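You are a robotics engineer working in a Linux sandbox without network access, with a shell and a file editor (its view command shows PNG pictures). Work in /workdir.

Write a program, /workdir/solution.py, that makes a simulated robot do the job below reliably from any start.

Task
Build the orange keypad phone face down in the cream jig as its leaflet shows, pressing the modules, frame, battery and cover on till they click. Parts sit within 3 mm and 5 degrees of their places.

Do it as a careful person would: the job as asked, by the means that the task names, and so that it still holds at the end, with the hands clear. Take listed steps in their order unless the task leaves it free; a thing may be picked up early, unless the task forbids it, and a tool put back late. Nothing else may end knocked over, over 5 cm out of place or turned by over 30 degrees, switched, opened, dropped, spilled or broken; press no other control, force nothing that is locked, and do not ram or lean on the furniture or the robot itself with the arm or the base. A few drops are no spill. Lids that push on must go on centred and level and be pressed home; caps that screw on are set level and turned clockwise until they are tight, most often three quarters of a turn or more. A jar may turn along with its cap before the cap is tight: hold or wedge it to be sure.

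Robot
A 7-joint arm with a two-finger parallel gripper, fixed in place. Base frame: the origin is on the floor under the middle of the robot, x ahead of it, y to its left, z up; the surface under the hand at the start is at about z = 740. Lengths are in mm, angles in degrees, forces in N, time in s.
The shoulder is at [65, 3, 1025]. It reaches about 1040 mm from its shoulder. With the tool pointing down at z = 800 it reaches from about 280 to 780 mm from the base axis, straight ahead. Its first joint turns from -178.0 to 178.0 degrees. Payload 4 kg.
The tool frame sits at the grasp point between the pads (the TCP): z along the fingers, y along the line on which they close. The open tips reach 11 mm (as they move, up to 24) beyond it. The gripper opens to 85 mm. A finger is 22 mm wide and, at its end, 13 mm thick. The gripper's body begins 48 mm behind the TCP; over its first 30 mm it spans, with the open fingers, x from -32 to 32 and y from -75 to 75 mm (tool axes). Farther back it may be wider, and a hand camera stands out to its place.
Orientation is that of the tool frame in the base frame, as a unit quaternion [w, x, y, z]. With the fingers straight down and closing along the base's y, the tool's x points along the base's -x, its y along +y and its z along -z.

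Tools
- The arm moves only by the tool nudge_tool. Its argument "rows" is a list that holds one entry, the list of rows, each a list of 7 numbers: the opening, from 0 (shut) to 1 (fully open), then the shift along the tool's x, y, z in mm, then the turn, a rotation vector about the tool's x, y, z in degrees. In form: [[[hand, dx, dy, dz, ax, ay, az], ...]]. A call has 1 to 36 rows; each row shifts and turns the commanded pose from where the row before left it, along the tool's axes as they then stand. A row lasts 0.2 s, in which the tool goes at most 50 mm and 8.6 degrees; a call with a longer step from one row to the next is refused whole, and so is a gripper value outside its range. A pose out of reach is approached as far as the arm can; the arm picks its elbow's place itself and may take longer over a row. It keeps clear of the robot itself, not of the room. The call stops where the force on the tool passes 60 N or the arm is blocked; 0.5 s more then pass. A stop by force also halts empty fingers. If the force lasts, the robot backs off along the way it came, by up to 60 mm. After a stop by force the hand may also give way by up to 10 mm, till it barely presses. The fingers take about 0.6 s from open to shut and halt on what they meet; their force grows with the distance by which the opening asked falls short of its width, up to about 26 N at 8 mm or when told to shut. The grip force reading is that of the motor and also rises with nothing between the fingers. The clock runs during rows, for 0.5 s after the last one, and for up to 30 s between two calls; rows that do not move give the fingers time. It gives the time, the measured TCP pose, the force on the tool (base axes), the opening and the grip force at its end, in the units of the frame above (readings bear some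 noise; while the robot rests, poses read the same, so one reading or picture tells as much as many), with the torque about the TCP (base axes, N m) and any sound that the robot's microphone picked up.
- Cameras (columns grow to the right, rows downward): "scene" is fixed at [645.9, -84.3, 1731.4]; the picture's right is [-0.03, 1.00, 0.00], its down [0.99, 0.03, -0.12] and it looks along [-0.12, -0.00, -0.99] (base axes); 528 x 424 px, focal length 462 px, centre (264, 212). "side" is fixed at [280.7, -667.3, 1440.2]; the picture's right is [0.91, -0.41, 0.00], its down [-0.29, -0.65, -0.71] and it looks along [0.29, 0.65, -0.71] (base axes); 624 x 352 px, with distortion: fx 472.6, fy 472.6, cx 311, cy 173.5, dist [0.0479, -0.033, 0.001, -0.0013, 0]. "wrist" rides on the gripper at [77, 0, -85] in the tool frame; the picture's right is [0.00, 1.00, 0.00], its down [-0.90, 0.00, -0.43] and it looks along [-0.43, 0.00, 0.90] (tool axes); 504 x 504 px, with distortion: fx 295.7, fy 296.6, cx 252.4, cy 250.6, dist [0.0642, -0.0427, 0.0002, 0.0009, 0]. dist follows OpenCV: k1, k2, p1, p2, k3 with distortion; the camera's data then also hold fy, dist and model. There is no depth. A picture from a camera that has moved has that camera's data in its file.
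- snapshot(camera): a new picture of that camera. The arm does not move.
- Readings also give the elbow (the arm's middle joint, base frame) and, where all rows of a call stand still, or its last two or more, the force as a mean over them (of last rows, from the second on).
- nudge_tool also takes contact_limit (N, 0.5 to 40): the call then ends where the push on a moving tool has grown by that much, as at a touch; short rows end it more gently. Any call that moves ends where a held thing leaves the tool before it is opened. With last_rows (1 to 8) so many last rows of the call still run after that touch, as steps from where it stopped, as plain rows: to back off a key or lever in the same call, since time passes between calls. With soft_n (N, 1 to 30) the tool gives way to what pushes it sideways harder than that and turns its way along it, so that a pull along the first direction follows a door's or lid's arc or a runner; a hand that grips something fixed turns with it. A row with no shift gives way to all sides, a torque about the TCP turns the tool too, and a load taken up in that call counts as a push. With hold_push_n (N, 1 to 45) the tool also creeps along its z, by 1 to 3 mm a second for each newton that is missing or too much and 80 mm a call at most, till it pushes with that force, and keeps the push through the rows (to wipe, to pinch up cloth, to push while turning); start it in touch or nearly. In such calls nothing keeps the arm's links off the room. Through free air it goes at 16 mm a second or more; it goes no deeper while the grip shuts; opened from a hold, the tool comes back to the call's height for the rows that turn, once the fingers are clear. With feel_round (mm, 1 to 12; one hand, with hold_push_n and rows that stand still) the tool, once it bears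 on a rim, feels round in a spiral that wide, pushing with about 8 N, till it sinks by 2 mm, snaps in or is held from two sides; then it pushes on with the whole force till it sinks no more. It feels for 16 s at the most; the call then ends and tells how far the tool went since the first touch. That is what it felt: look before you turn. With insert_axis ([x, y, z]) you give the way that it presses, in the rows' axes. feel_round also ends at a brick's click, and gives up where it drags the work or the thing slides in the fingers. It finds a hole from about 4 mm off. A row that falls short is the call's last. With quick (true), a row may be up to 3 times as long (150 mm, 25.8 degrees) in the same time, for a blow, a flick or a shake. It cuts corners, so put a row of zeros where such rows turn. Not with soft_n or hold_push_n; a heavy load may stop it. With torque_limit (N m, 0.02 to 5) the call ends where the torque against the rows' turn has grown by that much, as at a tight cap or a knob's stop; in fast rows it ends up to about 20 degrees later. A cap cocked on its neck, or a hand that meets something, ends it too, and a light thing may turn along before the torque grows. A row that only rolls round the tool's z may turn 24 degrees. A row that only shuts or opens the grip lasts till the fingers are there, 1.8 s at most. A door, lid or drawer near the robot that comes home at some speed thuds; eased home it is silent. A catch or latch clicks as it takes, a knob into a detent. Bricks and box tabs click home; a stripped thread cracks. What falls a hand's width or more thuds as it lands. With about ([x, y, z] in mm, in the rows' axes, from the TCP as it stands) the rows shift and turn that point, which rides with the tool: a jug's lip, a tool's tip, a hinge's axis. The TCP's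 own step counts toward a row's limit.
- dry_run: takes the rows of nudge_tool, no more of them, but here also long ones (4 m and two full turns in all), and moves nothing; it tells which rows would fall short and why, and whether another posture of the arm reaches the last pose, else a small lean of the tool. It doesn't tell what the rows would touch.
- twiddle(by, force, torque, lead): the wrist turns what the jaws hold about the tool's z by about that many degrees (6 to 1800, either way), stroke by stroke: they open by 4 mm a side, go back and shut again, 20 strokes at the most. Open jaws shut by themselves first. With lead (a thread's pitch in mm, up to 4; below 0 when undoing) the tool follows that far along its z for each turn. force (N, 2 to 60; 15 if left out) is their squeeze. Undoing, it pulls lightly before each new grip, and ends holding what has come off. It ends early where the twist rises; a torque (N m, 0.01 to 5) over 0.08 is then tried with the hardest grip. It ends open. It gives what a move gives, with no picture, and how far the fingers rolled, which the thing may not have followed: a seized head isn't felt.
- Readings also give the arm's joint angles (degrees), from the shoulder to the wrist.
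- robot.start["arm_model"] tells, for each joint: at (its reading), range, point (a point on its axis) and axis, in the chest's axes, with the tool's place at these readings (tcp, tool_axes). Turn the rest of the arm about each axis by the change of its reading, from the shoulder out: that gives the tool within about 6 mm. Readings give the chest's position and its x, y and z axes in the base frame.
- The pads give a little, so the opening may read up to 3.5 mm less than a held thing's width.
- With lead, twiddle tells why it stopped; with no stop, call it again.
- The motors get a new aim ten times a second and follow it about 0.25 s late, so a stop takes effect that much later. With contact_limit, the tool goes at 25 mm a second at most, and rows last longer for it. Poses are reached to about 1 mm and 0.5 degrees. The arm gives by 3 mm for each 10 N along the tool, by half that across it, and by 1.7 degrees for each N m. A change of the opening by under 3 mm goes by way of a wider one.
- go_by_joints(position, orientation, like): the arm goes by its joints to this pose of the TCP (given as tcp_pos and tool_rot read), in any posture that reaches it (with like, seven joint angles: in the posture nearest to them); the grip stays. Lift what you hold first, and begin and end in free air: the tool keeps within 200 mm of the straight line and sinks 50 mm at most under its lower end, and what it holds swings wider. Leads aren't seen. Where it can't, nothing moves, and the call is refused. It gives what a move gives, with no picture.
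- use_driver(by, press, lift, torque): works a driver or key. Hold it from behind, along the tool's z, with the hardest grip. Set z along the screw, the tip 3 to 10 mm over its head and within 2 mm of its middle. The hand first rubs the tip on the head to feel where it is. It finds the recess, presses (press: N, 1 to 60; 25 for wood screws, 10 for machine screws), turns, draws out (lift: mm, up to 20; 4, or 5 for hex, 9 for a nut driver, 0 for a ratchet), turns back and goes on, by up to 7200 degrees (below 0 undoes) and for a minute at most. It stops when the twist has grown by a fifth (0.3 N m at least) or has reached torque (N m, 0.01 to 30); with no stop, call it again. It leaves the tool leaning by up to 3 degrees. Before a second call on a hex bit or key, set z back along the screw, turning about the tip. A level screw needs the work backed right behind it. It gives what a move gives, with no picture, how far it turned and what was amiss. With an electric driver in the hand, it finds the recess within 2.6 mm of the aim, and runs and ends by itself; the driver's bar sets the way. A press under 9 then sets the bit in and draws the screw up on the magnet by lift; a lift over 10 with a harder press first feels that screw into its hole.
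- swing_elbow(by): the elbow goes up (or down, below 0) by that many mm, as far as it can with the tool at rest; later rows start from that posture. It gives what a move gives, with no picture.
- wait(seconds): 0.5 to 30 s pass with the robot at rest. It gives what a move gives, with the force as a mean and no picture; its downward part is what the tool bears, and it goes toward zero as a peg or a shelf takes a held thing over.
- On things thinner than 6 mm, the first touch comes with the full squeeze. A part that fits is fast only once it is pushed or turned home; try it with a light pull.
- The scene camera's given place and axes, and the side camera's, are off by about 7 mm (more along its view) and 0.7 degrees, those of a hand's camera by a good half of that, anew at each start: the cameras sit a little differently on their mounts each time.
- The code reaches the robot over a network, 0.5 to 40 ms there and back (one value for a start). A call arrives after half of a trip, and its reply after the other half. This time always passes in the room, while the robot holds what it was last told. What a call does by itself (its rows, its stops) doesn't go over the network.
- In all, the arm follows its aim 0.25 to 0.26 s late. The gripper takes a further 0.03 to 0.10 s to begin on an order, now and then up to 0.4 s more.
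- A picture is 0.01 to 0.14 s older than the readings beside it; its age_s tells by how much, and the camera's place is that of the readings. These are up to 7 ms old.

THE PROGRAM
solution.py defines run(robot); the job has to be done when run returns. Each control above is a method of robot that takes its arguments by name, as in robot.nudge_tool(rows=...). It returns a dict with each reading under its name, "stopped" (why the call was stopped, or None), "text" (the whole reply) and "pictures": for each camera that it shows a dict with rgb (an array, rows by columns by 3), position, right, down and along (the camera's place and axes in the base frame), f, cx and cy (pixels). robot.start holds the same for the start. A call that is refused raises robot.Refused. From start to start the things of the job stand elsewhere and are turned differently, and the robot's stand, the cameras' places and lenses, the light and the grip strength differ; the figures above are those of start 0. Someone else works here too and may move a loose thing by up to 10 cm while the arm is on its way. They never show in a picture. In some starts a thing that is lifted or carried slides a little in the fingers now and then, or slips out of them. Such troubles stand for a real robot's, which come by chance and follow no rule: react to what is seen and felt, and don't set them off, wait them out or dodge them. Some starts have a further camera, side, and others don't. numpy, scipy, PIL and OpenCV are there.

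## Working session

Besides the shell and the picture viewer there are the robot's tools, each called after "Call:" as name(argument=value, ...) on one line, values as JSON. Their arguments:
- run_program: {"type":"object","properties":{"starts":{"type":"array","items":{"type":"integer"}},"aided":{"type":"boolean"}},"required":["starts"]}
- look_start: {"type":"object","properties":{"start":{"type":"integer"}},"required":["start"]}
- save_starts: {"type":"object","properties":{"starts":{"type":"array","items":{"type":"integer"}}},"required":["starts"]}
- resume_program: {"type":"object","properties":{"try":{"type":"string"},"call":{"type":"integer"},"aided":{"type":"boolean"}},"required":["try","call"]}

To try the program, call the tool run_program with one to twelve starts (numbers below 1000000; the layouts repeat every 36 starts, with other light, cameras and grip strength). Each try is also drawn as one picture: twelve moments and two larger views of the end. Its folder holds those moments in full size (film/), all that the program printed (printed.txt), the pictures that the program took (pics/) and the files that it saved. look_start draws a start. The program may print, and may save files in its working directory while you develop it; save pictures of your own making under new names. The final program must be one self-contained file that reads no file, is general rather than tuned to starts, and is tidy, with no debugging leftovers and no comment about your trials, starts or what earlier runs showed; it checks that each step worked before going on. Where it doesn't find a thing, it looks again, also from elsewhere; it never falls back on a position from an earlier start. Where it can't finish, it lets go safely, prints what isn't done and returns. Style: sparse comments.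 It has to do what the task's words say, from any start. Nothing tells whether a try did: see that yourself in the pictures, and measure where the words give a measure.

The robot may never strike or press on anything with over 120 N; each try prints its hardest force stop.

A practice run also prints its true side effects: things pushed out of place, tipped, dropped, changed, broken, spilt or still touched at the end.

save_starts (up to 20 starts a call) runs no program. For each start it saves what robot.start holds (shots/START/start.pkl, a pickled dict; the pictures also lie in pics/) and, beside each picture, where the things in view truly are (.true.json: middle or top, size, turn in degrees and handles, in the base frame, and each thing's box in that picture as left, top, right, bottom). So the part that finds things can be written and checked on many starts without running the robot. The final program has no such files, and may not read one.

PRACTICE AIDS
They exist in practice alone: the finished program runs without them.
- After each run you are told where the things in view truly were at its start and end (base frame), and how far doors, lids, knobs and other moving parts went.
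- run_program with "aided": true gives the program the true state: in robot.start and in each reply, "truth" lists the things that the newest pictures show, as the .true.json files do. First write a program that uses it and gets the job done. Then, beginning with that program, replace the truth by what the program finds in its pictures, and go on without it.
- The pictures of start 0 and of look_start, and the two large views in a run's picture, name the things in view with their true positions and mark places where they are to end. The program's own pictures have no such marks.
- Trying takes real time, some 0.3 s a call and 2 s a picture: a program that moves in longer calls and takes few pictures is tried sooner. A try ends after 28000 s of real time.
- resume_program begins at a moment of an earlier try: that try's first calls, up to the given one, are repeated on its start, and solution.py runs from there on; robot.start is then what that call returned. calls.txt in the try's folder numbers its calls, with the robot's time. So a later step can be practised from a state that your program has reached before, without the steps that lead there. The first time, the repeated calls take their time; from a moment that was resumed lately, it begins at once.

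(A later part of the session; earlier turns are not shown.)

View /workdir/v/o.png

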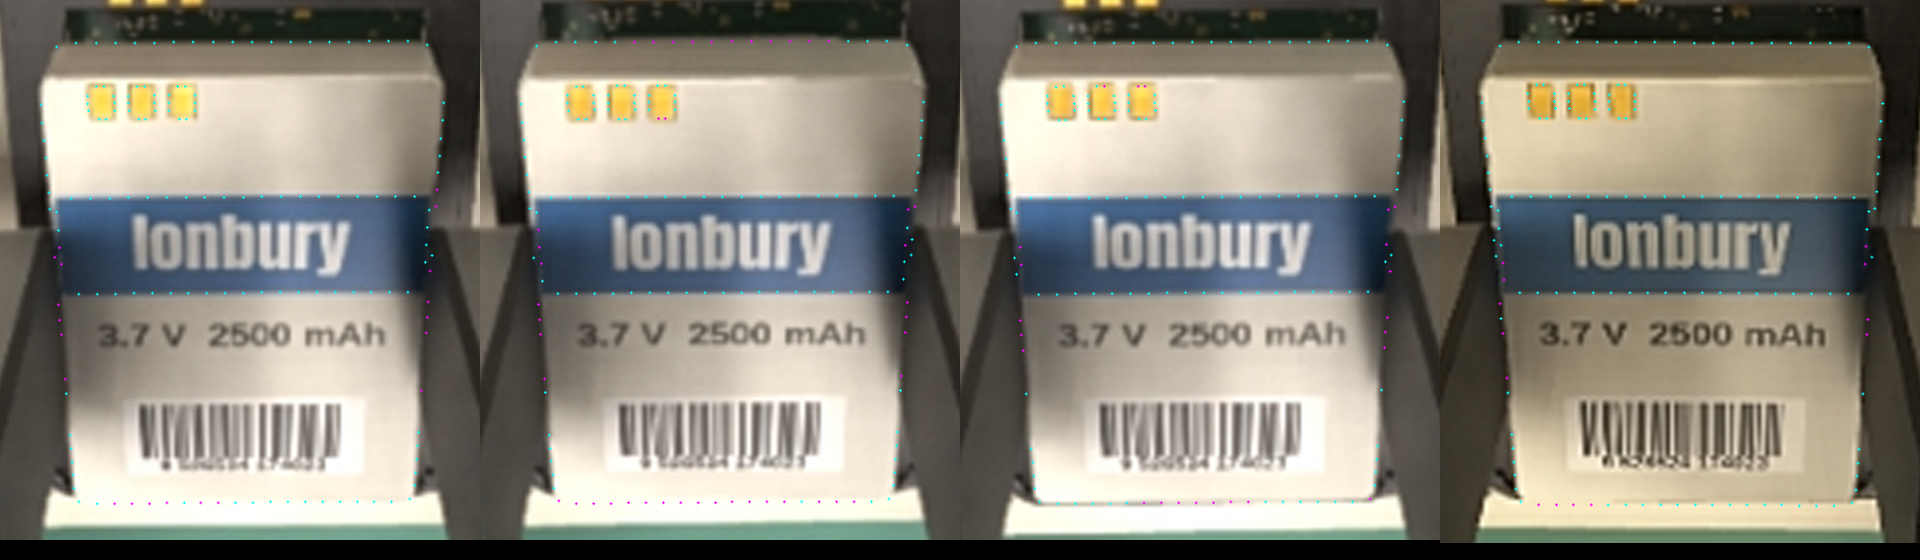

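```bash
cd /workdir; ls; wc -l src/*.py; cat mk.py; cat src/a_head.py src/b_shapes.py
```

```text
P1.pkl
ba.py
base.py
det.py
dev.py
geo.py
kin.py
mk.py
off.py
orth.py
p
pics
runs
shots
show.py
solution.py
src
start0
t.py
tab.py
v
x1.py
x2.py
   53 src/a_head.py
  126 src/b_shapes.py
  149 src/c_view.py
  153 src/c_w_search.py
  154 src/d_arm.py
   64 src/e_parts.py
  184 src/f_job.py
  279 src/g_build.py
   19 src/z_dev.py
 1181 total
import glob,sys
final='final' in sys.argv
s=''.join(open(f).read() for f in sorted(glob.glob('/workdir/src/[a-y]_*.py')))
if final: s=''.join(l for l in s.splitlines(True) if not l.rstrip().endswith('#D'))
else: s+=open('/workdir/src/z_dev.py').read()
for f in sys.argv[1:]:
    if f!='final': s+='\n\n'+open(f).read()
open('/workdir/solution.py','w').write(s);compile(s,'s','exec');print(len(s.splitlines()),'lines')
"""Assembles the keypad phone in its jig, guided by the wrist camera and by touch.

Lengths are in mm and angles in degrees. A pose is a 4 x 4 matrix. A part's own frame has its
origin under its middle, y towards the phone's top end and z up.
"""
import functools
import math

import cv2
import numpy as np
from scipy import fft
from scipy.spatial.transform import Rotation


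# ---------------------------------------------------------------- geometry

def pose(x=0.0, y=0.0, z=0.0, rx=0.0, ry=0.0, rz=0.0):
    T = np.eye(4)
    T[:3, :3] = Rotation.from_rotvec([rx, ry, rz], degrees=True).as_matrix()
    T[:3, 3] = x, y, z
    return T


def inv(T):
    return np.linalg.inv(T)


def apply(T, points):
    return np.asarray(points) @ T[:3, :3].T + T[:3, 3]


def turn_of(T):
    return Rotation.from_matrix(T[:3, :3]).as_rotvec(degrees=True)


def yaw_of(T):
    return math.degrees(math.atan2(T[1, 0] - T[0, 1], T[0, 0] + T[1, 1]))


def tilt_of(T):
    return math.degrees(math.acos(np.clip(T[2, 2], -1, 1)))


def wrap(angle, period=360):
    return (angle + period / 2) % period - period / 2


def shifted(T, dx=0.0, dy=0.0, dz=0.0):
    return pose(dx, dy, dz) @ T


def gap(A, B):
    return float(np.linalg.norm(A[:2, 3] - B[:2, 3]))


# ---------------------------------------------------------------- what the things look like

COLOURS = {
    "orange": (222, 120, 52), "gold": (195, 155, 65), "blue": (68, 98, 145), "green": (76, 112, 92),
    "white": (205, 198, 185), "cream": (215, 203, 178), "silver": (180, 176, 170), "grey": (135, 131, 125),
    "dark": (58, 55, 52), "metal": None, "gloss": None, "hole": None,
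}


class Face:
    """A level rounded rectangle, with a wall that runs down from its edge."""

    def __init__(self, colour, x, y, z, w, h=None, r=0.0, wall=0.0, sharp=True):
        self.colour, self.x, self.y, self.z, self.wall, self.sharp = colour, x, y, z, wall, sharp
        self.w, self.h, self.r = (w, w, w / 2) if h is None else (w, h, r)

    def distance(self, xy):
        q = np.abs(xy - (self.x, self.y)) - (self.w / 2 - self.r, self.h / 2 - self.r)
        return np.linalg.norm(np.maximum(q, 0), axis=-1) + np.minimum(q.max(-1), 0) - self.r

    def outline(self, step):
        a, b = self.w / 2 - self.r, self.h / 2 - self.r
        trim = 0.0 if self.r else 0.6
        points, normals = [], []
        for k, (along, out) in enumerate([(b, a), (a, b), (b, a), (a, b)]):
            n = np.array([math.cos(k * math.pi / 2), math.sin(k * math.pi / 2)])
            t = np.array([-n[1], n[0]])
            count = round(2 * (along - trim) / step)
            for s in (np.arange(count) + 0.5) / max(count, 1):
                points.append(n * (out + self.r) + t * (along - trim) * (2 * s - 1))
                normals.append(n)
            count = round(self.r * math.pi / 2 / step) if self.r > 1.4 else 0
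            for s in (np.arange(count) + 0.5) / max(count, 1) * math.pi / 2:
                m = n * math.cos(s) + t * math.sin(s)
                points.append(n * out + t * along + m * self.r)
                normals.append(m)
        return np.array(points) + (self.x, self.y), np.array(normals)


class Shape:
    """Faces in painting order, the first one being the outline, and the edge points that they give."""

    def __init__(self, height, period, *faces):
        self.height, self.period, self.faces = height, period, faces
        self.w, self.h, self.top, self.distance = faces[0].w, faces[0].h, faces[0].z, faces[0].distance
        self.corners = np.array([(x * self.w / 2, y * self.h / 2, 0) for x in (-1, 1) for y in (-1, 1)])
        self.small, self.long = self.h < 30, self.h > 100
        rows = []
        for i, face in enumerate(faces):
            if not face.sharp:
                continue
            step = float(np.clip((face.w + face.h) / 24, 0.8, 2.0))
            for p, n in zip(*face.outline(step)):
                if any(f.distance(p) < 0.3 for f in faces[i + 1:]):
                    continue
                beside = [f.colour for f in faces[:i] if f.distance(p + 0.7 * n) < 0]
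                inner, outer = COLOURS[face.colour], COLOURS[beside[-1]] if beside else None
                change = np.subtract(outer, inner) if inner and outer else np.zeros(3)
                side = -1 if face.colour == "hole" else 1
                rows.append([*p, face.z, *(side * n), 0, *(side * change / (np.linalg.norm(change) + 1e-9)), face.wall, i])
        rows = np.array(rows)
        self.points, self.normals, self.changes = rows[:, :3], rows[:, 3:6], rows[:, 6:9]
        self.walls, self.owner = rows[:, 9], rows[:, 10].astype(int)

        xy = np.dstack(np.meshgrid(np.linspace(-0.5, 0.5, 41) * self.w, np.linspace(-0.5, 0.5, 41) * self.h)).reshape(-1, 2)
        index = self.paint(xy)
        plain = np.min([np.abs(face.distance(xy)) for face in faces], axis=0) > 0.6
        plain &= (index >= 0) & np.array([COLOURS[face.colour] is not None for face in faces])[index]
        self.spots = np.c_[xy, np.array([face.z for face in faces])[index]][plain]
        self.spot_colours = np.array([face.colour for face in faces])[index[plain]]

    def paint(self, xy):
        """Index of the face that shows at each place, -1 outside."""
        index = np.full(xy.shape[:-1], -1)
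        for i, face in enumerate(self.faces):
            index[face.distance(xy) < 0] = i
        return index


SHAPES = {
    "jig": Shape(
        8, 360, Face("cream", 0, 0, 7.2, 96, 176, 5, wall=7),
        *[Face("metal", x, y, 8.3, 7) for x in (-41, 41) for y in (-80.5, 80.5)],
        Face("grey", 0, -77.5, 8, 64, 5, sharp=False)),
    "housing": Shape(
        10, 360, Face("orange", 0, 0, 5, 56, 128, 7, wall=4.5),
        Face("hole", 0, -31.7, 1.5, 36.6, 47, wall=1.5), Face("gloss", 0, 22.7, 1.7, 34, 39)),
    "keypad": Shape(
        6, 360, Face("white", 0, 0, 6, 40, 50, 1.5, wall=0.6),
        *[Face("dark", x, y, 6.1, 4.6) for x in (-11.8, 0, 11.8) for y in (3.2, -4.2, -11.6, -19)],
        Face("dark", -13.3, 15, 6.1, 4.6), Face("dark", 13.3, 15, 6.1, 4.6),
        Face("dark", 0, 15.2, 6.1, 13.3), Face("white", 0, 15.2, 6.1, 10.5)),
    "display": Shape(
        4, 360, Face("silver", 0, 0, 4.1, 40, 46, wall=4), Face("metal", 0, 13.3, 4.1, 27.7, 8.5),
        Face("gold", 0, -14.1, 4.1, 17.4, 17.6), Face("dark", 0, -5.5, 4.1, 16, 4)),
    "earpiece": Shape(
        4, 180, Face("blue", 0, 0, 4, 16, 8, 1, wall=4),
        Face("gold", -4.5, 0, 4.2, 2.9, 4), Face("gold", 4.5, 0, 4.2, 2.9, 4)),
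    "board": Shape(
        3, 360, Face("green", 0, 0, 1.2, 50.6, 117.8, 1.5, wall=1.2),
        Face("metal", 0, -6.9, 2.3, 27.8, 17.8), *[Face("metal", x, -30.4, 2.3, 14.8, 16.8) for x in (-9.5, 9.5)],
        Face("hole", -22.6, -3.8, 1.2, 3.1), Face("hole", 22.6, 54, 1.2, 3.1),
        Face("dark", 0, 26.6, 2.6, 28.4), Face("green", 0, 26.6, 2.4, 24.6),
        Face("dark", -10.5, 50.1, 2.6, 15.4, 15.4, 1.5), Face("green", -10.5, 50.1, 2.4, 12.6, 12.6),
        Face("white", 10.5, 50.1, 2.6, 17.8), Face("green", 10.5, 50.1, 2.4, 14.6),
        Face("dark", 0, -52.8, 2.6, 21.4, 10.4, 1.5), Face("green", 0, -52.8, 2.4, 18.5, 7.5)),
    "speaker": Shape(7, 0, Face("dark", 0, 0, 4.6, 24, wall=4.6), Face("metal", 0, 0, 6.8, 9.1)),
    "buzzer": Shape(5, 180, Face("gold", 0, 0, 4.1, 18, 6.6, 1, wall=4), Face("dark", 0, 0, 5.1, 7.1, 7.2, wall=4)),
    "camera": Shape(8, 90, Face("dark", 0, 0, 5.5, 12, 12, 1, wall=5.5), Face("gloss", 0, 0, 8.1, 4.6)),
    "lamp": Shape(8, 0, Face("white", 0, 0, 8, 14, wall=8), Face("gold", 0, 0, 8.3, 4.7)),
    "frame": Shape(
        14, 360, Face("dark", 0, 0, 12.2, 56, 128, 7, wall=12),
        Face("hole", 0, -17.9, 12.2, 41, 57.2), Face("hole", 0, 50, 12.2, 37.6, 18),
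        *[Face("gold", x, 13, 12.3, 2.6, 3.7) for x in (-14, -10, -6)],
        *[Face("grey", 0, y, 12.2, 18, 1.3) for y in (20.5, 24, 27.5, 31)]),
    "battery": Shape(
        9, 360, Face("white", 0, 0, 9, 40, 56, 1.5, wall=9), Face("blue", 0, 8.6, 9.2, 38.6, 12.1),
        *[Face("gold", x, 25.7, 9.2, 2.6, 3.7) for x in (-14, -10, -6)],
        Face("grey", 0, -16.5, 9, 23, 8, sharp=False)),
    "cover": Shape(
        4, 360, Face("orange", 0, 0, 3.8, 56, 128, 7, wall=4),
        Face("hole", -10.5, 50, 3.8, 9, wall=1), Face("hole", 10.5, 50, 3.8, 12.5, wall=1),
        *[Face("dark", 0, y, 3.8, 18, 1.3) for y in (20.5, 24, 27.5, 31)]),
}
```

```bash
cd /workdir; cat src/c_view.py src/c_w_search.py
```

```text
# ---------------------------------------------------------------- wrist pictures

CAMERA = np.array([[0, -0.9028, -0.43, 77], [1, 0, 0, 0], [0, -0.43, 0.9028, -85], [0, 0, 0, 1]])


def tip_reach(opening):
    """How far the fingertips reach beyond the TCP."""
    return float(np.interp(opening, [0, 12.5, 25, 38, 51, 58, 65, 75, 85.4],
                           [23.9, 24.2, 23.8, 22.7, 20.8, 19.5, 17.7, 14.7, 10.7]))


class Mount:
    """Where the camera really sits on the tool."""

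    def __init__(self):
        self.place = CAMERA


class View:
    def __init__(self, picture, tcp, opening, mount):
        u, _, vt = np.linalg.svd(np.array([picture["right"], picture["down"], picture["along"]]).T)
        self.tool = pose(*tcp)
        self.tool[:3, :3] = u @ vt @ CAMERA[:3, :3].T
        self.opening, self.mount = opening, mount
        self.focal = np.array([picture["f"], picture.get("fy", picture["f"])])
        self.centre = np.array([picture["cx"], picture["cy"]]) - 0.5
        self.dist = picture.get("dist", np.zeros(5))
        self.image = cv2.GaussianBlur(np.asarray(picture["rgb"], np.float32), (0, 0), 0.7)
        self.gain = float(np.median(self.image[:len(self.image) // 2])) / 120

    @property
    def camera(self):
        return self.tool @ self.mount.place

    def project(self, points):
        q = apply(inv(self.camera), points)
        depth = np.maximum(q[..., 2], 1e-3)
        x, y = np.clip(q[..., 0] / depth, -1.3, 1.3), np.clip(q[..., 1] / depth, -1.3, 1.3)
        k1, k2, p1, p2 = self.dist[:4]
        r = x * x + y * y
        g = 1 + r * (k1 + r * k2)
        return np.stack([x * g + 2 * p1 * x * y + p2 * (r + 2 * x * x),
                         y * g + 2 * p2 * x * y + p1 * (r + 2 * y * y)], -1) * self.focal + self.centre

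    def sees(self, points, margin=1.0):
        """Which points lie in the picture and not behind the hand."""
        uv = self.project(points)
        rows, cols = self.image.shape[:2]
        seen = (uv[..., 0] > 4) & (uv[..., 0] < cols - 5) & (uv[..., 1] > 4) & (uv[..., 1] < rows * 0.86)
        eye = self.mount.place[:3, 3]
        ray = apply(inv(self.tool), points) - eye
        half, tip = self.opening / 2, tip_reach(self.opening)
        for x in (11, 4, -4, -11):
            s = (x + margin * np.sign(x) - eye[0]) / np.minimum(ray[..., 0], -1e-6)
            y, rise = np.abs(eye[1] + s * ray[..., 1]), tip - eye[2] - s * ray[..., 2]
            seen &= ~((s < 1) & (rise > -margin) & (y > half - margin) & (y < half + 9 + margin + 1.2 * np.maximum(rise, 0)))
        return seen

    def sample(self, uv):
        uv = uv.astype(np.float32)
        return cv2.remap(self.image, uv[..., 0], uv[..., 1], cv2.INTER_CUBIC, borderMode=cv2.BORDER_REPLICATE)


class Edges:
    """The edges that a view shows next to those of a shape at a given pose."""

    def __init__(self, view, shape, T, reach, covered=None):
        eye = apply(inv(T), view.camera[:3, 3])
        points = shape.points.copy()
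        facing = np.einsum("ij,ij->i", eye - points, shape.normals) > 0
        points[facing, 2] -= shape.walls[facing]
        keep = view.sees(apply(T, points))
        if covered is not None:
            keep &= ~covered(apply(T, points), view)
        self.view, self.points, self.owner = view, points[keep], shape.owner[keep]
        self.share = keep.mean()
        if not keep.any():
            self.pixels, self.across, self.weight = np.zeros((0, 2)), np.zeros((0, 2)), np.zeros(0)
            return
        normals, changes = shape.normals[keep], shape.changes[keep]
        uv = view.project(apply(T, self.points))
        along = view.project(apply(T, self.points + 0.1 * np.cross([0, 0, 1], normals))) - uv
        along /= np.linalg.norm(along, axis=1, keepdims=True) + 1e-9
        self.across = along[:, ::-1] * (1, -1)
        outward = view.project(apply(T, self.points + 0.1 * normals)) - uv
        self.across *= np.sign(np.einsum("ij,ij->i", outward, self.across))[:, None]

        steps = np.arange(-reach - 1, reach + 1.01, 0.5)
        line = uv[:, None] + steps[None, :, None] * self.across[:, None]
        profile = sum(view.sample(line + k * along[:, None]) for k in (-0.8, 0, 0.8)) / 3
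        slope = profile[:, 2:] - profile[:, :-2]
        known = changes.any(axis=1)[:, None]
        strength = np.where(known, np.einsum("ijk,ik->ij", slope, changes), np.linalg.norm(slope, axis=2))
        before, here, after = strength[:, :-2], strength[:, 1:-1], strength[:, 2:]
        offsets = steps[2:-2] + 0.25 * (before - after) / np.minimum(before - 2 * here + after, -1e-6)
        peak = (here >= before) & (here > after) & (here > 4)
        merit = np.where(peak, np.sqrt(np.abs(here)) * np.exp(-0.5 * (steps[2:-2] / (0.7 * reach)) ** 2), 0)
        best = np.arange(len(uv)), merit.argmax(axis=1)
        self.weight = np.where(peak[best], np.minimum(here[best] / 25, 1), 0)
        self.pixels = uv + np.where(peak[best], offsets[best], 0)[:, None] * self.across

    def misfit(self, T):
        return np.einsum("ij,ij->i", self.view.project(apply(T, self.points)) - self.pixels, self.across)


def solve(misfit, weight, slack, softness, prior=None):
    """Robust Gauss-Newton from zero. slack is each unknown's expected spread about prior."""
    slack = np.asarray(slack, float)
    prior = np.zeros(len(slack)) if prior is None else prior
    x, free = np.zeros(len(slack)), np.flatnonzero(slack)
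    r = misfit(x)
    J = np.stack([(misfit(0.01 * np.eye(len(x))[i]) - r) / 0.01 for i in free], axis=1)
    for _ in range(6):
        w = weight / (1 + ((r + J @ x[free]) / softness) ** 2) ** 2
        normal = J.T @ (J * w[:, None]) + np.diag(slack[free] ** -2)
        x[free] = np.linalg.solve(normal, prior[free] / slack[free] ** 2 - J.T @ (w * r))
    return x


LEVEL = (50, 50, 0, 0, 0, 50)
UPRIGHT = (50, 50, 20, 0, 0, 50)
FREE = (50, 50, 20, 20, 20, 50)


def fit(views, shape, T, slack=LEVEL, reaches=(6, 4, 3, 2, 1.5, 1.5), covered=None):
    """Refines a pose on the pictures' edges. Returns it with the share of edges that agree."""
    slack = np.array(slack, float)
    slack[5] *= shape.period > 0
    lift = pose(z=shape.top)
    start, agree = T, np.zeros(0)
    for reach in reaches:
        found = [Edges(view, shape, T, reach, covered) for view in views]
        weight = np.concatenate([e.weight for e in found])
        if np.count_nonzero(weight) < 12 or max(e.share for e in found) < 0.2:
            return T, 0.0

        def moved(x, T=T):
            return T @ lift @ pose(*x) @ inv(lift)

        def misfit(x):
            return np.concatenate([e.misfit(moved(x)) for e in found])

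        back = inv(T @ lift) @ start @ lift
        x = solve(misfit, weight, slack, 0.6 * reach, np.r_[back[:3, 3], turn_of(back)])
        agree = (np.abs(misfit(x)) < 0.8) & (weight > 0)
        T = moved(x)
    return T, float(agree.mean())


# ---------------------------------------------------------------- searching a picture

def grain(image):
    """Edge direction at each pixel as a doubled angle, of a length that levels off with contrast."""
    level = np.log(image + 25)
    gx, gy = (cv2.Sobel(level, cv2.CV_32F, *order, ksize=3, scale=1 / 8) for order in ((1, 0), (0, 1)))
    xx, yy, xy = (gx * gx).mean(-1), (gy * gy).mean(-1), (gx * gy).mean(-1)
    return cv2.GaussianBlur(np.dstack([xx - yy, 2 * xy]) / (xx + yy + 0.045 ** 2)[..., None], (0, 0), 0.8)


def likeness(rgb, colour, gain):
    """From 0 to 1: how well pixels pass for a named colour."""
    seen, meant = np.log(rgb / gain + 14), np.log(np.array(COLOURS[colour], np.float32) + 14)
    off = seen - meant
    light = off.mean(-1)
    if colour in ("white", "cream"):
        light = 1.5 * np.minimum(light, 0)
    elif colour == "dark":
        light = np.maximum(light, 0)
    tint = off - off.mean(-1, keepdims=True)
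    vivid = np.linalg.norm(meant - meant.mean())
    miss = (light / (0.33 + 0.3 * vivid)) ** 2 + (tint ** 2).sum(-1) / (0.13 + 0.25 * vivid) ** 2
    return np.exp(-0.5 * miss).astype(np.float32)


class Chart:
    """A view redrawn as from straight above, at one height. Rows run along y, columns along x."""

    def __init__(self, view, z, step, centre=None, radius=None):
        eye = view.camera[:3, 3]
        if centre is None:
            centre, radius = eye, 1.1 * (eye[2] - z)
        line = np.linspace(-radius, radius, 41)
        grid = np.dstack([*np.meshgrid(centre[0] + line, centre[1] + line), np.full((41, 41), z)])
        inside = np.vstack([grid[view.sees(grid)], grid[20, 20]])[:, :2]
        self.z, self.step, self.low = z, step, inside.min(0) - radius / 20
        size = tuple(int(n) for n in (inside.max(0) + radius / 20 - self.low) / step + 4)
        fine = max(1, round(step * view.focal[0] / (eye[2] - z)))
        x, y = np.meshgrid(*[a + ((np.arange(n * fine) + 0.5) / fine - 0.5) * step for a, n in zip(self.low, size)])
        grid = np.dstack([x, y, np.full(x.shape, z)])
        self.image = cv2.resize(np.maximum(view.sample(view.project(grid)), 0), size, interpolation=cv2.INTER_AREA)
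        self.seen = cv2.erode(view.sees(grid[::fine, ::fine]).astype(np.float32), np.ones((3, 3)))
        self.gain, self.layers = view.gain, {"body": 1}
        self.layers["cos"], self.layers["sin"] = grain(self.image).transpose(2, 0, 1)
        self.padded, self.spectra = [fft.next_fast_len(n + 24, True) for n in self.seen.shape], {}

    def match(self, kernels):
        """The summed correlation of named layers with their kernels."""
        total = 0
        for name, kernel in kernels.items():
            if name not in self.spectra:
                layer = self.layers[name] if name in self.layers else likeness(self.image, name, self.gain)
                self.spectra[name] = fft.rfft2(np.float32(layer * self.seen), self.padded)
            total = total + self.spectra[name] * np.conj(fft.rfft2(kernel, self.padded))
        result = np.roll(fft.irfft2(total, self.padded), np.array(kernel.shape) // 2, (0, 1))
        return result[:self.seen.shape[0], :self.seen.shape[1]]


@functools.lru_cache(maxsize=None)
def stencil(shape, step, yaw):
    """The grain and the colour masks that a shape would show in a chart."""
    c, s = math.cos(math.radians(yaw)), math.sin(math.radians(yaw))
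    half = [int((abs(a) * shape.w + abs(b) * shape.h) / 2 / step) + 4 for a, b in ((c, s), (s, c))]
    x, y = np.meshgrid(*[(np.arange(6 * n + 3) - 3 * n - 1) * step / 3 for n in half])
    index = shape.paint(np.dstack([c * x + s * y, c * y - s * x]))
    ground = (110, 110, 110) if shape.faces[0].colour != "green" else (150, 150, 150)
    stand_in = {"metal": (200, 200, 200), "gloss": (30, 30, 30), "hole": ground}
    paints = np.float32([COLOURS[f.colour] or stand_in[f.colour] for f in shape.faces] + [ground])

    def shrunk(image):
        return cv2.resize(np.float32(image), (2 * half[0] + 1, 2 * half[1] + 1), interpolation=cv2.INTER_AREA)

    masks = {}
    for colour in {f.colour for f in shape.faces if COLOURS[f.colour]}:
        mask = shrunk(np.isin(index, [i for i, f in enumerate(shape.faces) if f.colour == colour])) ** 3
        masks[colour] = mask / math.sqrt(mask.sum() + 1)
    total = sum(mask.sum() for mask in masks.values())
    edges = grain(cv2.GaussianBlur(shrunk(paints[index]), (0, 0), 0.5))
    edges, body = edges / (edges ** 2).sum(), shrunk(index >= 0)
    return ({"cos": edges[..., 0], "sin": edges[..., 1]}, {k: mask / total for k, mask in masks.items()},
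            {"body": body / body.sum()})


def search(chart, shape, yaw, count):
    """The best matches of a shape in a chart, as (score, pose). Among turns that look alike, that nearest to yaw."""
    stride = int(min(30, 270 * chart.step / max(shape.w, shape.h))) or 1
    spread = shape.period / 2
    best, turn = np.zeros((2, *chart.seen.shape), np.float32)
    for angle in range(round((yaw - spread) / stride), round((yaw + spread) / stride) + 1):
        outline, colour, seen = map(chart.match, stencil(shape, chart.step, angle * stride % 360))
        score = np.clip(outline, 0, 1.1) * colour / np.maximum(seen, 0.6) ** 1.3
        turn[score > best] = angle * stride
        best = np.maximum(best, score)
    found = []
    for _ in range(count):
        row, col = np.unravel_index(best.argmax(), best.shape)
        x, y = chart.low + chart.step * np.array([col, row])
        angle = float(turn[row, col]) if shape.period else yaw
        found.append((float(best[row, col]), pose(x, y, chart.z - shape.top, rz=angle)))
        cv2.circle(best, (int(col), int(row)), int(0.4 * min(shape.w, shape.h) / chart.step) + 2, 0, -1)
    return found


def colour_match(view, shape, T):
    """How well a view shows a shape's colours at a pose, from 0 to 1."""
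    seen = view.sees(apply(T, shape.spots))
    rgb = np.maximum(view.sample(view.project(apply(T, shape.spots))[None])[0], 0)
    sums = np.zeros(2)
    for colour in set(shape.spot_colours[seen]):
        mine = seen & (shape.spot_colours == colour)
        sums += math.sqrt(mine.sum()) * np.array([likeness(rgb[mine], colour, view.gain).mean(), 1])
    return float(sums[0] / max(sums[1], 1e-6))


def sightings(view, shape, floor, slack, yaw=0.0, centre=None, count=2):
    """Where a view may show a shape that stands at about the height of floor, as (merit, pose), the best first."""
    step = 1.0 if shape.small else 3.0 if shape.long else 2.0
    chart = Chart(view, floor + shape.top, step, centre, 0.6 * shape.h + 30)
    reach = float(np.clip(1.6 * step * view.focal[0] / (view.camera[2, 3] - chart.z), 4, 10))
    found = []
    for score, T in search(chart, shape, yaw, count):
        if score > 0.1:
            T, agree = fit([view], shape, T, slack, (reach, 0.7 * reach, 4, 3, 2))
            found.append((math.sqrt(score * agree * colour_match(view, shape, T)), T))
    return sorted(found, key=lambda item: -item[0])


def triangulate(views, poses, shape):
    """The pose on which the sightings of several views meet."""
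    normal, total = np.zeros((3, 3)), np.zeros(3)
    for view, T in zip(views, poses):
        ray = apply(T, (0, 0, shape.top)) - view.camera[:3, 3]
        across = np.eye(3) - np.outer(ray, ray) / (ray @ ray)
        normal, total = normal + across, total + across @ view.camera[:3, 3]
    return shifted(poses[0], *np.linalg.solve(normal, total) - apply(poses[0], (0, 0, shape.top)))


def adjust(mount, poses, edges, softness):
    """Improves the camera's place and the poses of level things together, from edges in several views."""
    place, names = mount.place, list(poses)

    def moved(x):
        mount.place = place @ pose(*x[:6])
        return {name: poses[name] @ pose(*row[:3], rz=row[3]) for name, row in zip(names, x[6:].reshape(-1, 4))}

    def misfit(x):
        now = moved(x)
        return np.concatenate([e.misfit(now[name]) for name, e in edges])

    weight = np.concatenate([e.weight for _, e in edges])
    return moved(solve(misfit, weight, (8, 8, 8, 1, 1, 1) + (20,) * 4 * len(names), softness))
```

```bash
cd /workdir; cat src/d_arm.py src/e_parts.py
```

```text
# ---------------------------------------------------------------- the arm

DOWNWARD = pose(rx=180)
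STILL = (0, 0, 0, 0, 0, 0)
JIGGLE = [(0, 0, -0.3, 0, 0, 0), (0, 0, 0.3, 0, 0, 0)]
SHOULDER, ARM_LENGTH, WRIST_LENGTH = np.array([60, 0, 1025]), 720, 310


class Mishap(Exception):
    """A step went wrong and may be tried again."""


class Unfinished(Exception):
    """The job cannot go on."""


def heading_of(tool):
    return yaw_of(tool @ DOWNWARD)


def azimuth(point):
    return math.degrees(math.atan2(point[1] - SHOULDER[1], point[0] - SHOULDER[0]))


def overreach(tool):
    return max(0.0, np.linalg.norm(apply(tool, (0, 0, -WRIST_LENGTH)) - SHOULDER) - ARM_LENGTH)


def strain(tool):
    return overreach(tool) + max(0.0, abs(heading_of(tool) - azimuth(tool[:3, 3])) - 125) / 4


def vantage(point, height, heading, ahead, aside=0.0):
    """A tool pose that has the camera over a point, leaning towards the robot where reach demands it."""
    tool = pose(*point, rz=heading) @ pose(ahead, aside, height) @ DOWNWARD @ pose(*-CAMERA[:3, 3])
    pivot = pose(*point, rz=azimuth(point))
    for _ in range(25):
        if overreach(tool):
            tool = pivot @ pose(ry=-1) @ inv(pivot) @ tool
    return tool


def between(A, B, share):
    """A tool pose on the way from A to B. The wrist turns the way round that its range allows."""
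    turn = heading_of(B) - heading_of(A)
    T = pose(0, 0, 0, *share * turn_of(B @ inv(A) @ pose(rz=-turn))) @ pose(rz=share * turn) @ A
    T[:3, 3] = A[:3, 3] + share * (B[:3, 3] - A[:3, 3])
    return T


def hand_for(opening):
    return float(np.interp(opening, [0, 12.5, 24.9, 38.2, 51.2, 64.7, 85.4], [0, 0.15, 0.3, 0.45, 0.6, 0.75, 1]))


class Arm:
    """Keeps track of the commanded pose (aim), which the rows add to, beside the measured one."""

    def __init__(self, robot):
        self.robot, self.hand, self.snaps = robot, 1.0, 0
        self.read(robot.start)
        self.aim = self.pose.copy()

    def read(self, reply):
        w, x, y, z = reply["tool_rot"]
        self.pose = pose(*reply["tcp_pos"])
        self.pose[:3, :3] = Rotation.from_quat([x, y, z, w]).as_matrix()
        self.reply, self.opening, self.stopped = reply, reply["width"], reply.get("stopped")
        self.force = np.array(reply.get("mean force", reply["wrist_force"]))
        heard = reply.get("text", "").partition("heard:")[2].split("\n")[0]
        self.snaps += "snap" in heard or "click" in heard
        note_reply(self, reply)  #D

    def face_forward(self):
        """Takes up a plain posture, with the camera on the far side of the hand."""
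        self.read(self.robot.go_by_joints(position=[450, 40, 990], orientation=[0, 1, 0, 0], like=[5, 15, 0, 85, 0, 80, -5]))
        self.aim = self.pose.copy()

    def nudge(self, steps, **options):
        for first in range(0, len(steps), 36):
            rows = [[self.hand, *map(float, step)] for step in steps[first:first + 36]]
            self.read(self.robot.nudge_tool(rows=[rows], **options))
            for row in rows:
                self.aim = self.aim @ pose(*row[1:])
            astray = np.linalg.norm(self.aim[:3, 3] - self.pose[:3, 3]) > 5
            if self.stopped or astray or "hold_push_n" in options:
                self.aim = self.pose.copy()
            if self.stopped:
                return

    def steps(self, start, target, pace=35):
        """Rows along a straight line that start and end gently."""
        turn = 2 * np.linalg.norm(turn_of(inv(start) @ between(start, target, 0.5)))
        length = max(np.linalg.norm(target[:3, 3] - start[:3, 3]), 4.6 * turn, 1e-6)
        steps, done, stride, here = [], 0.0, 2.0, start
        while done < length - 1e-9:
            stride = min(pace, 2.5 * stride, 0.5 * (length - done) + 0.4, length - done)
            done += stride
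            there = between(start, target, done / length)
            step, here = inv(here) @ there, there
            steps.append((*step[:3, 3], *turn_of(step)))
        return steps

    def move(self, *targets, pace=35, **options):
        starts = (self.aim, *targets)
        self.nudge([s for a, b in zip(starts, targets) for s in self.steps(a, b, pace)], **options)
        if self.stopped:
            raise Mishap(f"the arm stopped: {self.stopped}")

    def withdraw(self, distance):
        """Backs away along the fingers, slowly at first."""
        self.move(self.aim @ pose(z=-4), soft_n=30, pace=2)
        self.move(self.aim @ pose(z=4 - distance), pace=8)

    def settle(self, target, tolerance, tries=40):
        """Small moves land a little differently each time: repeat them till one lands close enough."""
        def near(k):
            return np.linalg.norm(apply(inv(target), self.pose[:3, 3]) / tolerance) < 1 + (1.2 * k / tries) ** 3

        for k in range(tries):
            if near(k):
                self.nudge([STILL], soft_n=30)
                if near(k):
                    return
            self.aim[:3, 3] += (self.pose[:3, 3] - self.aim[:3, 3]) / min(k + 2, 6)
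            if k < 2:
                self.aim[:3, :3] = between(self.aim, self.pose, 0.7)[:3, :3]
            self.nudge(self.steps(self.aim, target) + JIGGLE)
            if self.stopped:
                raise Mishap(f"the arm stopped: {self.stopped}")

    def set_opening(self, *openings):
        """Goes through the openings one by one, so that the pads meet and leave a part slowly."""
        self.hand = hand_for(openings[-1])
        rows = [[hand_for(opening), *STILL] for opening in openings for _ in range(2)]
        self.read(self.robot.nudge_tool(rows=[rows], soft_n=30))

    def push(self, force, calls=3, **options):
        """Creeps along the fingers till they push with that force."""
        for _ in range(calls):
            self.nudge([STILL] * 6, hold_push_n=force, **options)
            if -self.force @ self.pose[:3, 2] > 0.7 * force:
                return True
        return False

    def ease(self):
        self.nudge([STILL] * 10, hold_push_n=1)
        self.move(self.aim @ pose(z=-0.5), soft_n=30)

    @property
    def tips(self):
        """Height of the fingertips."""
        return self.pose[2, 3] + self.pose[2, 2] * tip_reach(self.opening)


# ---------------------------------------------------------------- how each part is handled

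JIG_HEIGHT, NEST_HEIGHT, CARRY_HEIGHT = 8, 12, 36
FINGER = [(x, y) for x in (-11, -5, 0, 5, 11) for y in (0, 6, 12.5)] + [(-6, 18.5), (0, 18.5), (6, 18.5)]


class Grip:
    """The pads close across a width, with their tips at x, y, z of the part."""

    def __init__(self, turn, x, y, z, width, lean, final):
        self.tool = pose(x, y, z, rz=90 + turn) @ pose(ry=-lean) @ pose(z=tip_reach(width)) @ DOWNWARD
        self.width, self.final = width, final
        self.label = (turn, x, y, z, width, lean, final)  #D


class Part:
    """
    seat: its place in the phone. tips: the fingertips' height on it. hover: the height over its seat at
    which it is still free. proud: how far above its seat it is when the fingers meet the phone.
    spot: a flat place to press on. spare: the part whose vacated nest serves for a change of grip.
    """

    def __init__(self, seat, tips, hover, turn=0, offset=(0, 0), proud=0.0, snaps=False, spot=None, spare=None):
        self.seat, self.tips, self.hover, self.turn, self.offset = pose(*seat), tips, hover, turn, offset
        self.proud, self.snaps, self.spot, self.spare = proud, snaps, spot, spare


PARTS = {
    "housing": Part((0, 0, 0), 1.0, 5.5),
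    "keypad": Part((0, -31.6, 0), 2.5, 4.5, proud=2.0, spot=(0, 0, 6.1)),
    "display": Part((0, 22.2, 2), 1.0, 4.0, proud=1.3, spot=(0, 0, 4.1)),
    "earpiece": Part((0, 54, 2), 1.5, 4.0, turn=90, proud=2.6, spot=(0, 0, 4.2), spare="keypad"),
    "board": Part((0, 0, 6.8), -1.2, 5.0, spot=(0, -7, 2.3)),
    "speaker": Part((0, 26.6, 7.9), 2.0, 3.5, snaps=True, spot=(0, 0, 6.8), spare="keypad"),
    "buzzer": Part((0, -52.8, 7.8), 2.0, 3.5, snaps=True, spot=(0, 0, 5.1), spare="keypad"),
    "camera": Part((-10.5, 50.1, 7.8), 2.6, 3.5, offset=(0, 2), snaps=True, spot=(0, 0, 8.1), spare="keypad"),
    "lamp": Part((10.5, 50.1, 7.8), 2.8, 3.5, turn=-55, offset=(3.3, 2.3), snaps=True, spot=(0, 0, 8.3), spare="keypad"),
    "frame": Part((0, 0, 5), 6.0, 7.0, snaps=True, spot=(0, 25, 12.2), spare="housing"),
    "battery": Part((0, -18, 10.5), 6.0, 8.0, proud=0.9, snaps=True, spot=(0, 0, 9.1)),
    "cover": Part((0, 0, 17.9), 1.0, 4.5, snaps=True, spot=(0, 0, 3.8), spare="housing"),
}
# The frame's nest, as seen from the other nests of its tray.
FRAME_NEST = {"housing": pose(0, 160), "board": pose(rz=2) @ pose(-90, 160), "cover": pose(-90, 0)}


def grips_for(name, on_nest):
    """All the ways to take a part, as (cost, grip). With a final grip it can go straight to its seat."""
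    part, shape = PARTS[name], SHAPES[name]
    ways = [(0, part.turn, *part.offset, shape.h if part.turn == 90 else shape.w, True)]
    if shape.long:
        ways += [(abs(y) / 20 + turn / 180, turn, 0, y, shape.w, not turn and name in ("frame", "cover"))
                 for y in (-38, -20, 0, 20, 38) for turn in (0, 180)]
    else:
        ways += [(1, turn, 0, 0, shape.h if turn % 180 and shape.period else shape.w, False)
                 for turn in range(-180, 180, 90 if shape.period else 30)]
    if name == "frame":
        ways += [(3, turn, 0, -55.2, 17.5, False) for turn in (-90, 90)]
        ways += [(5, turn, x, -10, 7.5, False) for x in (-24.2, 24.2) for turn in (0, 180)]
    for cost, turn, x, y, width, final in ways:
        for lean in (0, -4, 4, -8, 8, -12, 12):
            tips = part.tips if on_nest else max(part.tips, 0.3 + 0.2 * abs(lean))
            yield cost + abs(lean) / 3, Grip(turn, x, y, tips, width, lean, final and not lean and tips == part.tips)
```

```bash
cd /workdir; cat src/f_job.py
```

```text
# ---------------------------------------------------------------- finding things

LANDMARKS = ("keypad", "display", "battery")
SURVEY = [(520, 40, 5), (520, 310, 5), (680, 310, 12), (680, 40, 12), (680, -230, 12), (520, -230, 5)]
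SURVEY_SHIFTS = [(0, 0), (-50, -70), (-30, 70)]


class Bench:
    """Knows where the things are, and moves the hand about to look at them."""

    def __init__(self, robot):
        self.robot, self.arm, self.mount = robot, Arm(robot), Mount()
        self.table, self.tray = 740.0, np.eye(4)
        self.where, self.nests, self.fitted = {}, {}, []
        self.held = self.grip = self.hold = self.phone = None

    def aloft(self, tool):
        """The pose, raised where needed so that the fingers and their load clear everything on the table."""
        reach = tip_reach(85 * self.arm.hand)
        points = np.array([(x, y * (43 * self.arm.hand + 13), reach) for x in (-11, 11) for y in (-1, 1)])
        if self.held:
            points = np.vstack([points, apply(self.hold, SHAPES[self.held].corners)])
        return shifted(tool, dz=max(0.0, self.table + CARRY_HEIGHT - apply(tool, points)[:, 2].min()))

    def travel(self, target):
        self.arm.move(self.aloft(self.arm.aim), self.aloft(target), target, pace=25 if self.held else 35)

    def snapshot(self):
        self.arm.read(self.robot.wait(seconds=0.5))
        reply = self.robot.snapshot(camera="wrist")
        note_picture(self, reply)  #D
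        return View(reply["pictures"]["wrist"], self.arm.pose[:3, 3], self.arm.opening, self.mount)

    def view_from(self, tool):
        self.arm.hand = 1.0
        self.travel(self.aloft(tool))
        return self.snapshot()

    def look(self, shape, T, aside=0.0, height=None):
        point = apply(T, (0, 0, shape.top))
        point[2] = max(point[2], self.table + 14)
        height = height or max(125, 1.15 * shape.h + 5)
        return self.view_from(vantage(point, height, azimuth(point) / 2, 0.22 * height, aside))

    def survey(self, dx, dy):
        return [self.view_from(pose(x + dx, y + dy, self.table + 330, ry=-pitch) @ DOWNWARD @ pose(*-CAMERA[:3, 3]))
                for x, y, pitch in SURVEY]

    def stance(self, name, loose):
        """The height at which to seek a thing's foot, and the freedom to give its pose."""
        if name == "jig":
            return self.table, LEVEL
        if loose:
            return self.table + NEST_HEIGHT / 2, UPRIGHT if SHAPES[name].small else FREE
        return self.table + NEST_HEIGHT, LEVEL

    def candidates(self, name, views, loose=False, near=None):
        """Where the views may show a thing, the likeliest first. Matches on other things, or far off, count for less."""
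        found = []
        for view in views:
            for merit, T in sightings(view, SHAPES[name], *self.stance(name, loose), yaw_of(self.tray)):
                if any(SHAPES[other].distance(apply(inv(place), T[:3, 3])[:2]) < 4
                       for other, place in {**self.nests, **self.where}.items() if other not in (name, "jig")):
                    merit *= 0.6
                if merit > 0.13 and -6 < T[2, 3] - self.table < 35 and tilt_of(T) < 25:
                    found.append((merit / (1 + (0 if near is None else gap(T, near) / 200) ** 4), T))
        found.sort(key=lambda item: -item[0])
        distinct = [item for i, item in enumerate(found) if all(gap(item[1], T) > 15 for _, T in found[:i])]
        note("  cand", name, [(round(m, 2), S(T)) for m, T in distinct[:2]])  #D
        return [T for _, T in distinct[:3]]

    def guesses(self, name):
        """Places to look for a thing: where it last was, then what ever wider searches turn up."""
        shape, last = SHAPES[name], self.where.get(name)
        if last is not None:
            yield last
            yield from self.candidates(name, [self.look(shape, last, aside, 230) for aside in (-60, 60)], True, last)
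        for shift in SURVEY_SHIFTS:
            yield from self.candidates(name, self.survey(*shift), True, last)

    def measure(self, name, guess):
        """A thing's pose from two close views, or None if it isn't there."""
        shape, views, poses = SHAPES[name], [], []
        slack = self.stance(name, True)[1]
        for aside in (0, -55 if guess[1, 3] > 0 else 55):
            views.append(self.look(shape, guess, aside))
            found = sightings(views[-1], shape, guess[2, 3], slack, yaw_of(self.tray), guess[:3, 3])
            note("  sight", name, [(round(m, 2), S(T)) for m, T in found])  #D
            if not found or found[0][0] < 0.25:
                return None
            guess = found[0][1]
            poses.append(guess)
        floor, reaches = self.stance(name, False)[0], (5, 4, 3, 2, 1.5, 1.5)
        starts = poses if name == "jig" else poses + [triangulate(views, poses, shape)]
        T, agree = max((fit(views, shape, start, slack, reaches) for start in starts), key=lambda item: item[1])
        note("  stereo", name, S(T), round(agree, 2))  #D
        if abs(T[2, 3] - floor) < (2 if shape.small else 5):
            level = fit(views, shape, pose(*T[:2, 3], floor, rz=yaw_of(T)), LEVEL, reaches)
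            if level[1] > agree - (0.2 if shape.small else 0.08):
                T, agree = level
        colour = max(colour_match(view, shape, T) for view in views)
        note("  measured", name, S(T), round(agree, 2), round(colour, 2))  #D
        return T if agree > 0.5 and colour > 0.3 and -5 < T[2, 3] - self.table < 40 else None

    def locate(self, name):
        for guess in self.guesses(name):
            T = self.measure(name, guess)
            if T is not None:
                self.where[name] = T
                if name in self.nests and gap(T, self.nests[name]) < 5 and self.on_nest(T):
                    self.nests[name] = T
                return T
        raise Unfinished(f"the {name} is nowhere to be seen")

    def on_nest(self, T):
        return abs(T[2, 3] - self.table - NEST_HEIGHT) < 0.5 and tilt_of(T) < 1

    def correct_height(self, dz):
        """The camera, and so all that it has seen, is higher by dz than was thought."""
        self.mount.place = pose(z=-dz) @ self.mount.place
        for poses in (self.where, self.nests):
            poses.update({name: shifted(T, dz=dz) for name, T in poses.items()})

    def calibrate(self):
        """Works out where the camera sits by viewing the same parts with the hand turned different ways."""
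        point, heading = self.tray[:3, 3], yaw_of(self.tray) + 90
        views = [self.view_from(vantage(point, height, heading + turn, ahead))
                 for height, turn, ahead in ((160, -80, 35), (160, 80, 35), (140, 0, 10), (230, 0, 140))]
        poses, edges = self.where, []
        for name, guess in poses.items():
            for view in views:
                for merit, T in sightings(view, SHAPES[name], guess[2, 3], FREE, centre=guess[:3, 3], count=1):
                    if merit > 0.3:
                        edges.append((name, Edges(view, SHAPES[name], T, 2)))
        if len({e.view for _, e in edges}) < len(views):
            return None
        for softness in (50, 15, 4, 2):
            poses = adjust(self.mount, poses, edges, softness)
        for reach in (3, 2, 1.5):
            edges = [(name, Edges(e.view, SHAPES[name], poses[name], reach)) for name, e in edges]
            poses = adjust(self.mount, poses, edges, 0.6 * reach)
        agree = np.concatenate([(np.abs(e.misfit(poses[name])) < 0.8) & (e.weight > 0) for name, e in edges]).mean()
        self.where.update(poses)
        self.correct_height(self.table + NEST_HEIGHT - np.median([poses[name][2, 3] for name in dict(edges)]))
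        note("calibrated", (inv(CAMERA) @ self.mount.place)[:3, 3], turn_of(inv(CAMERA) @ self.mount.place), round(agree, 2), len(edges), [S(self.where[n]) for n in poses])  #D
        return views if agree > 0.6 else None

    def take_stock(self):
        for shift in SURVEY_SHIFTS:
            self.mount.place, self.where, views = CAMERA, {}, self.survey(*shift)
            self.where = {name: T for name in LANDMARKS for T in self.candidates(name, views)[:1]}
            if len(self.where) > 1:
                mean = np.mean(list(self.where.values()), axis=0)
                self.tray = pose(*mean[:3, 3], rz=yaw_of(mean))
                closer = self.calibrate()
                if closer:
                    break
        else:
            raise Unfinished("the tray of modules is nowhere to be seen")
        views += closer[-1:]
        for name in sorted(set(PARTS) - {"frame", *self.where}, key=lambda name: (-SHAPES[name].h, name)):
            found = self.candidates(name, views, near=self.tray @ pose(y=80) if SHAPES[name].small else None)
            self.where[name] = found[0] if found else self.locate(name)
        self.nests = {name: pose(*T[:2, 3], self.table + NEST_HEIGHT, rz=yaw_of(T)) for name, T in self.where.items()}
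        places = [self.nests[name] @ offset for name, offset in FRAME_NEST.items()]
        self.nests["frame"] = min(places, key=lambda A: sum(gap(A, B) for B in places))
        for name in ("jig", "frame"):
            found = self.candidates(name, views, loose=True)
            self.where[name] = found[0] if found else self.locate(name)
        note("stock", {n: S(T) for n, T in self.where.items()})  #D
        note("nest", [S(T) for T in places])  #D

    def hidden_by(self, names):
        def covered(points, view):
            hidden = np.zeros(len(points), bool)
            for name in names:
                own, eye = apply(inv(self.where[name]), points), apply(inv(self.where[name]), view.camera[:3, 3])
                for z in (0, SHAPES[name].top):
                    share = np.clip((z - own[:, 2:]) / (eye[2] - own[:, 2:]), 0, 1)
                    hidden |= SHAPES[name].distance((own + share * (eye - own))[:, :2]) < 0.8
            return hidden
        return covered
```

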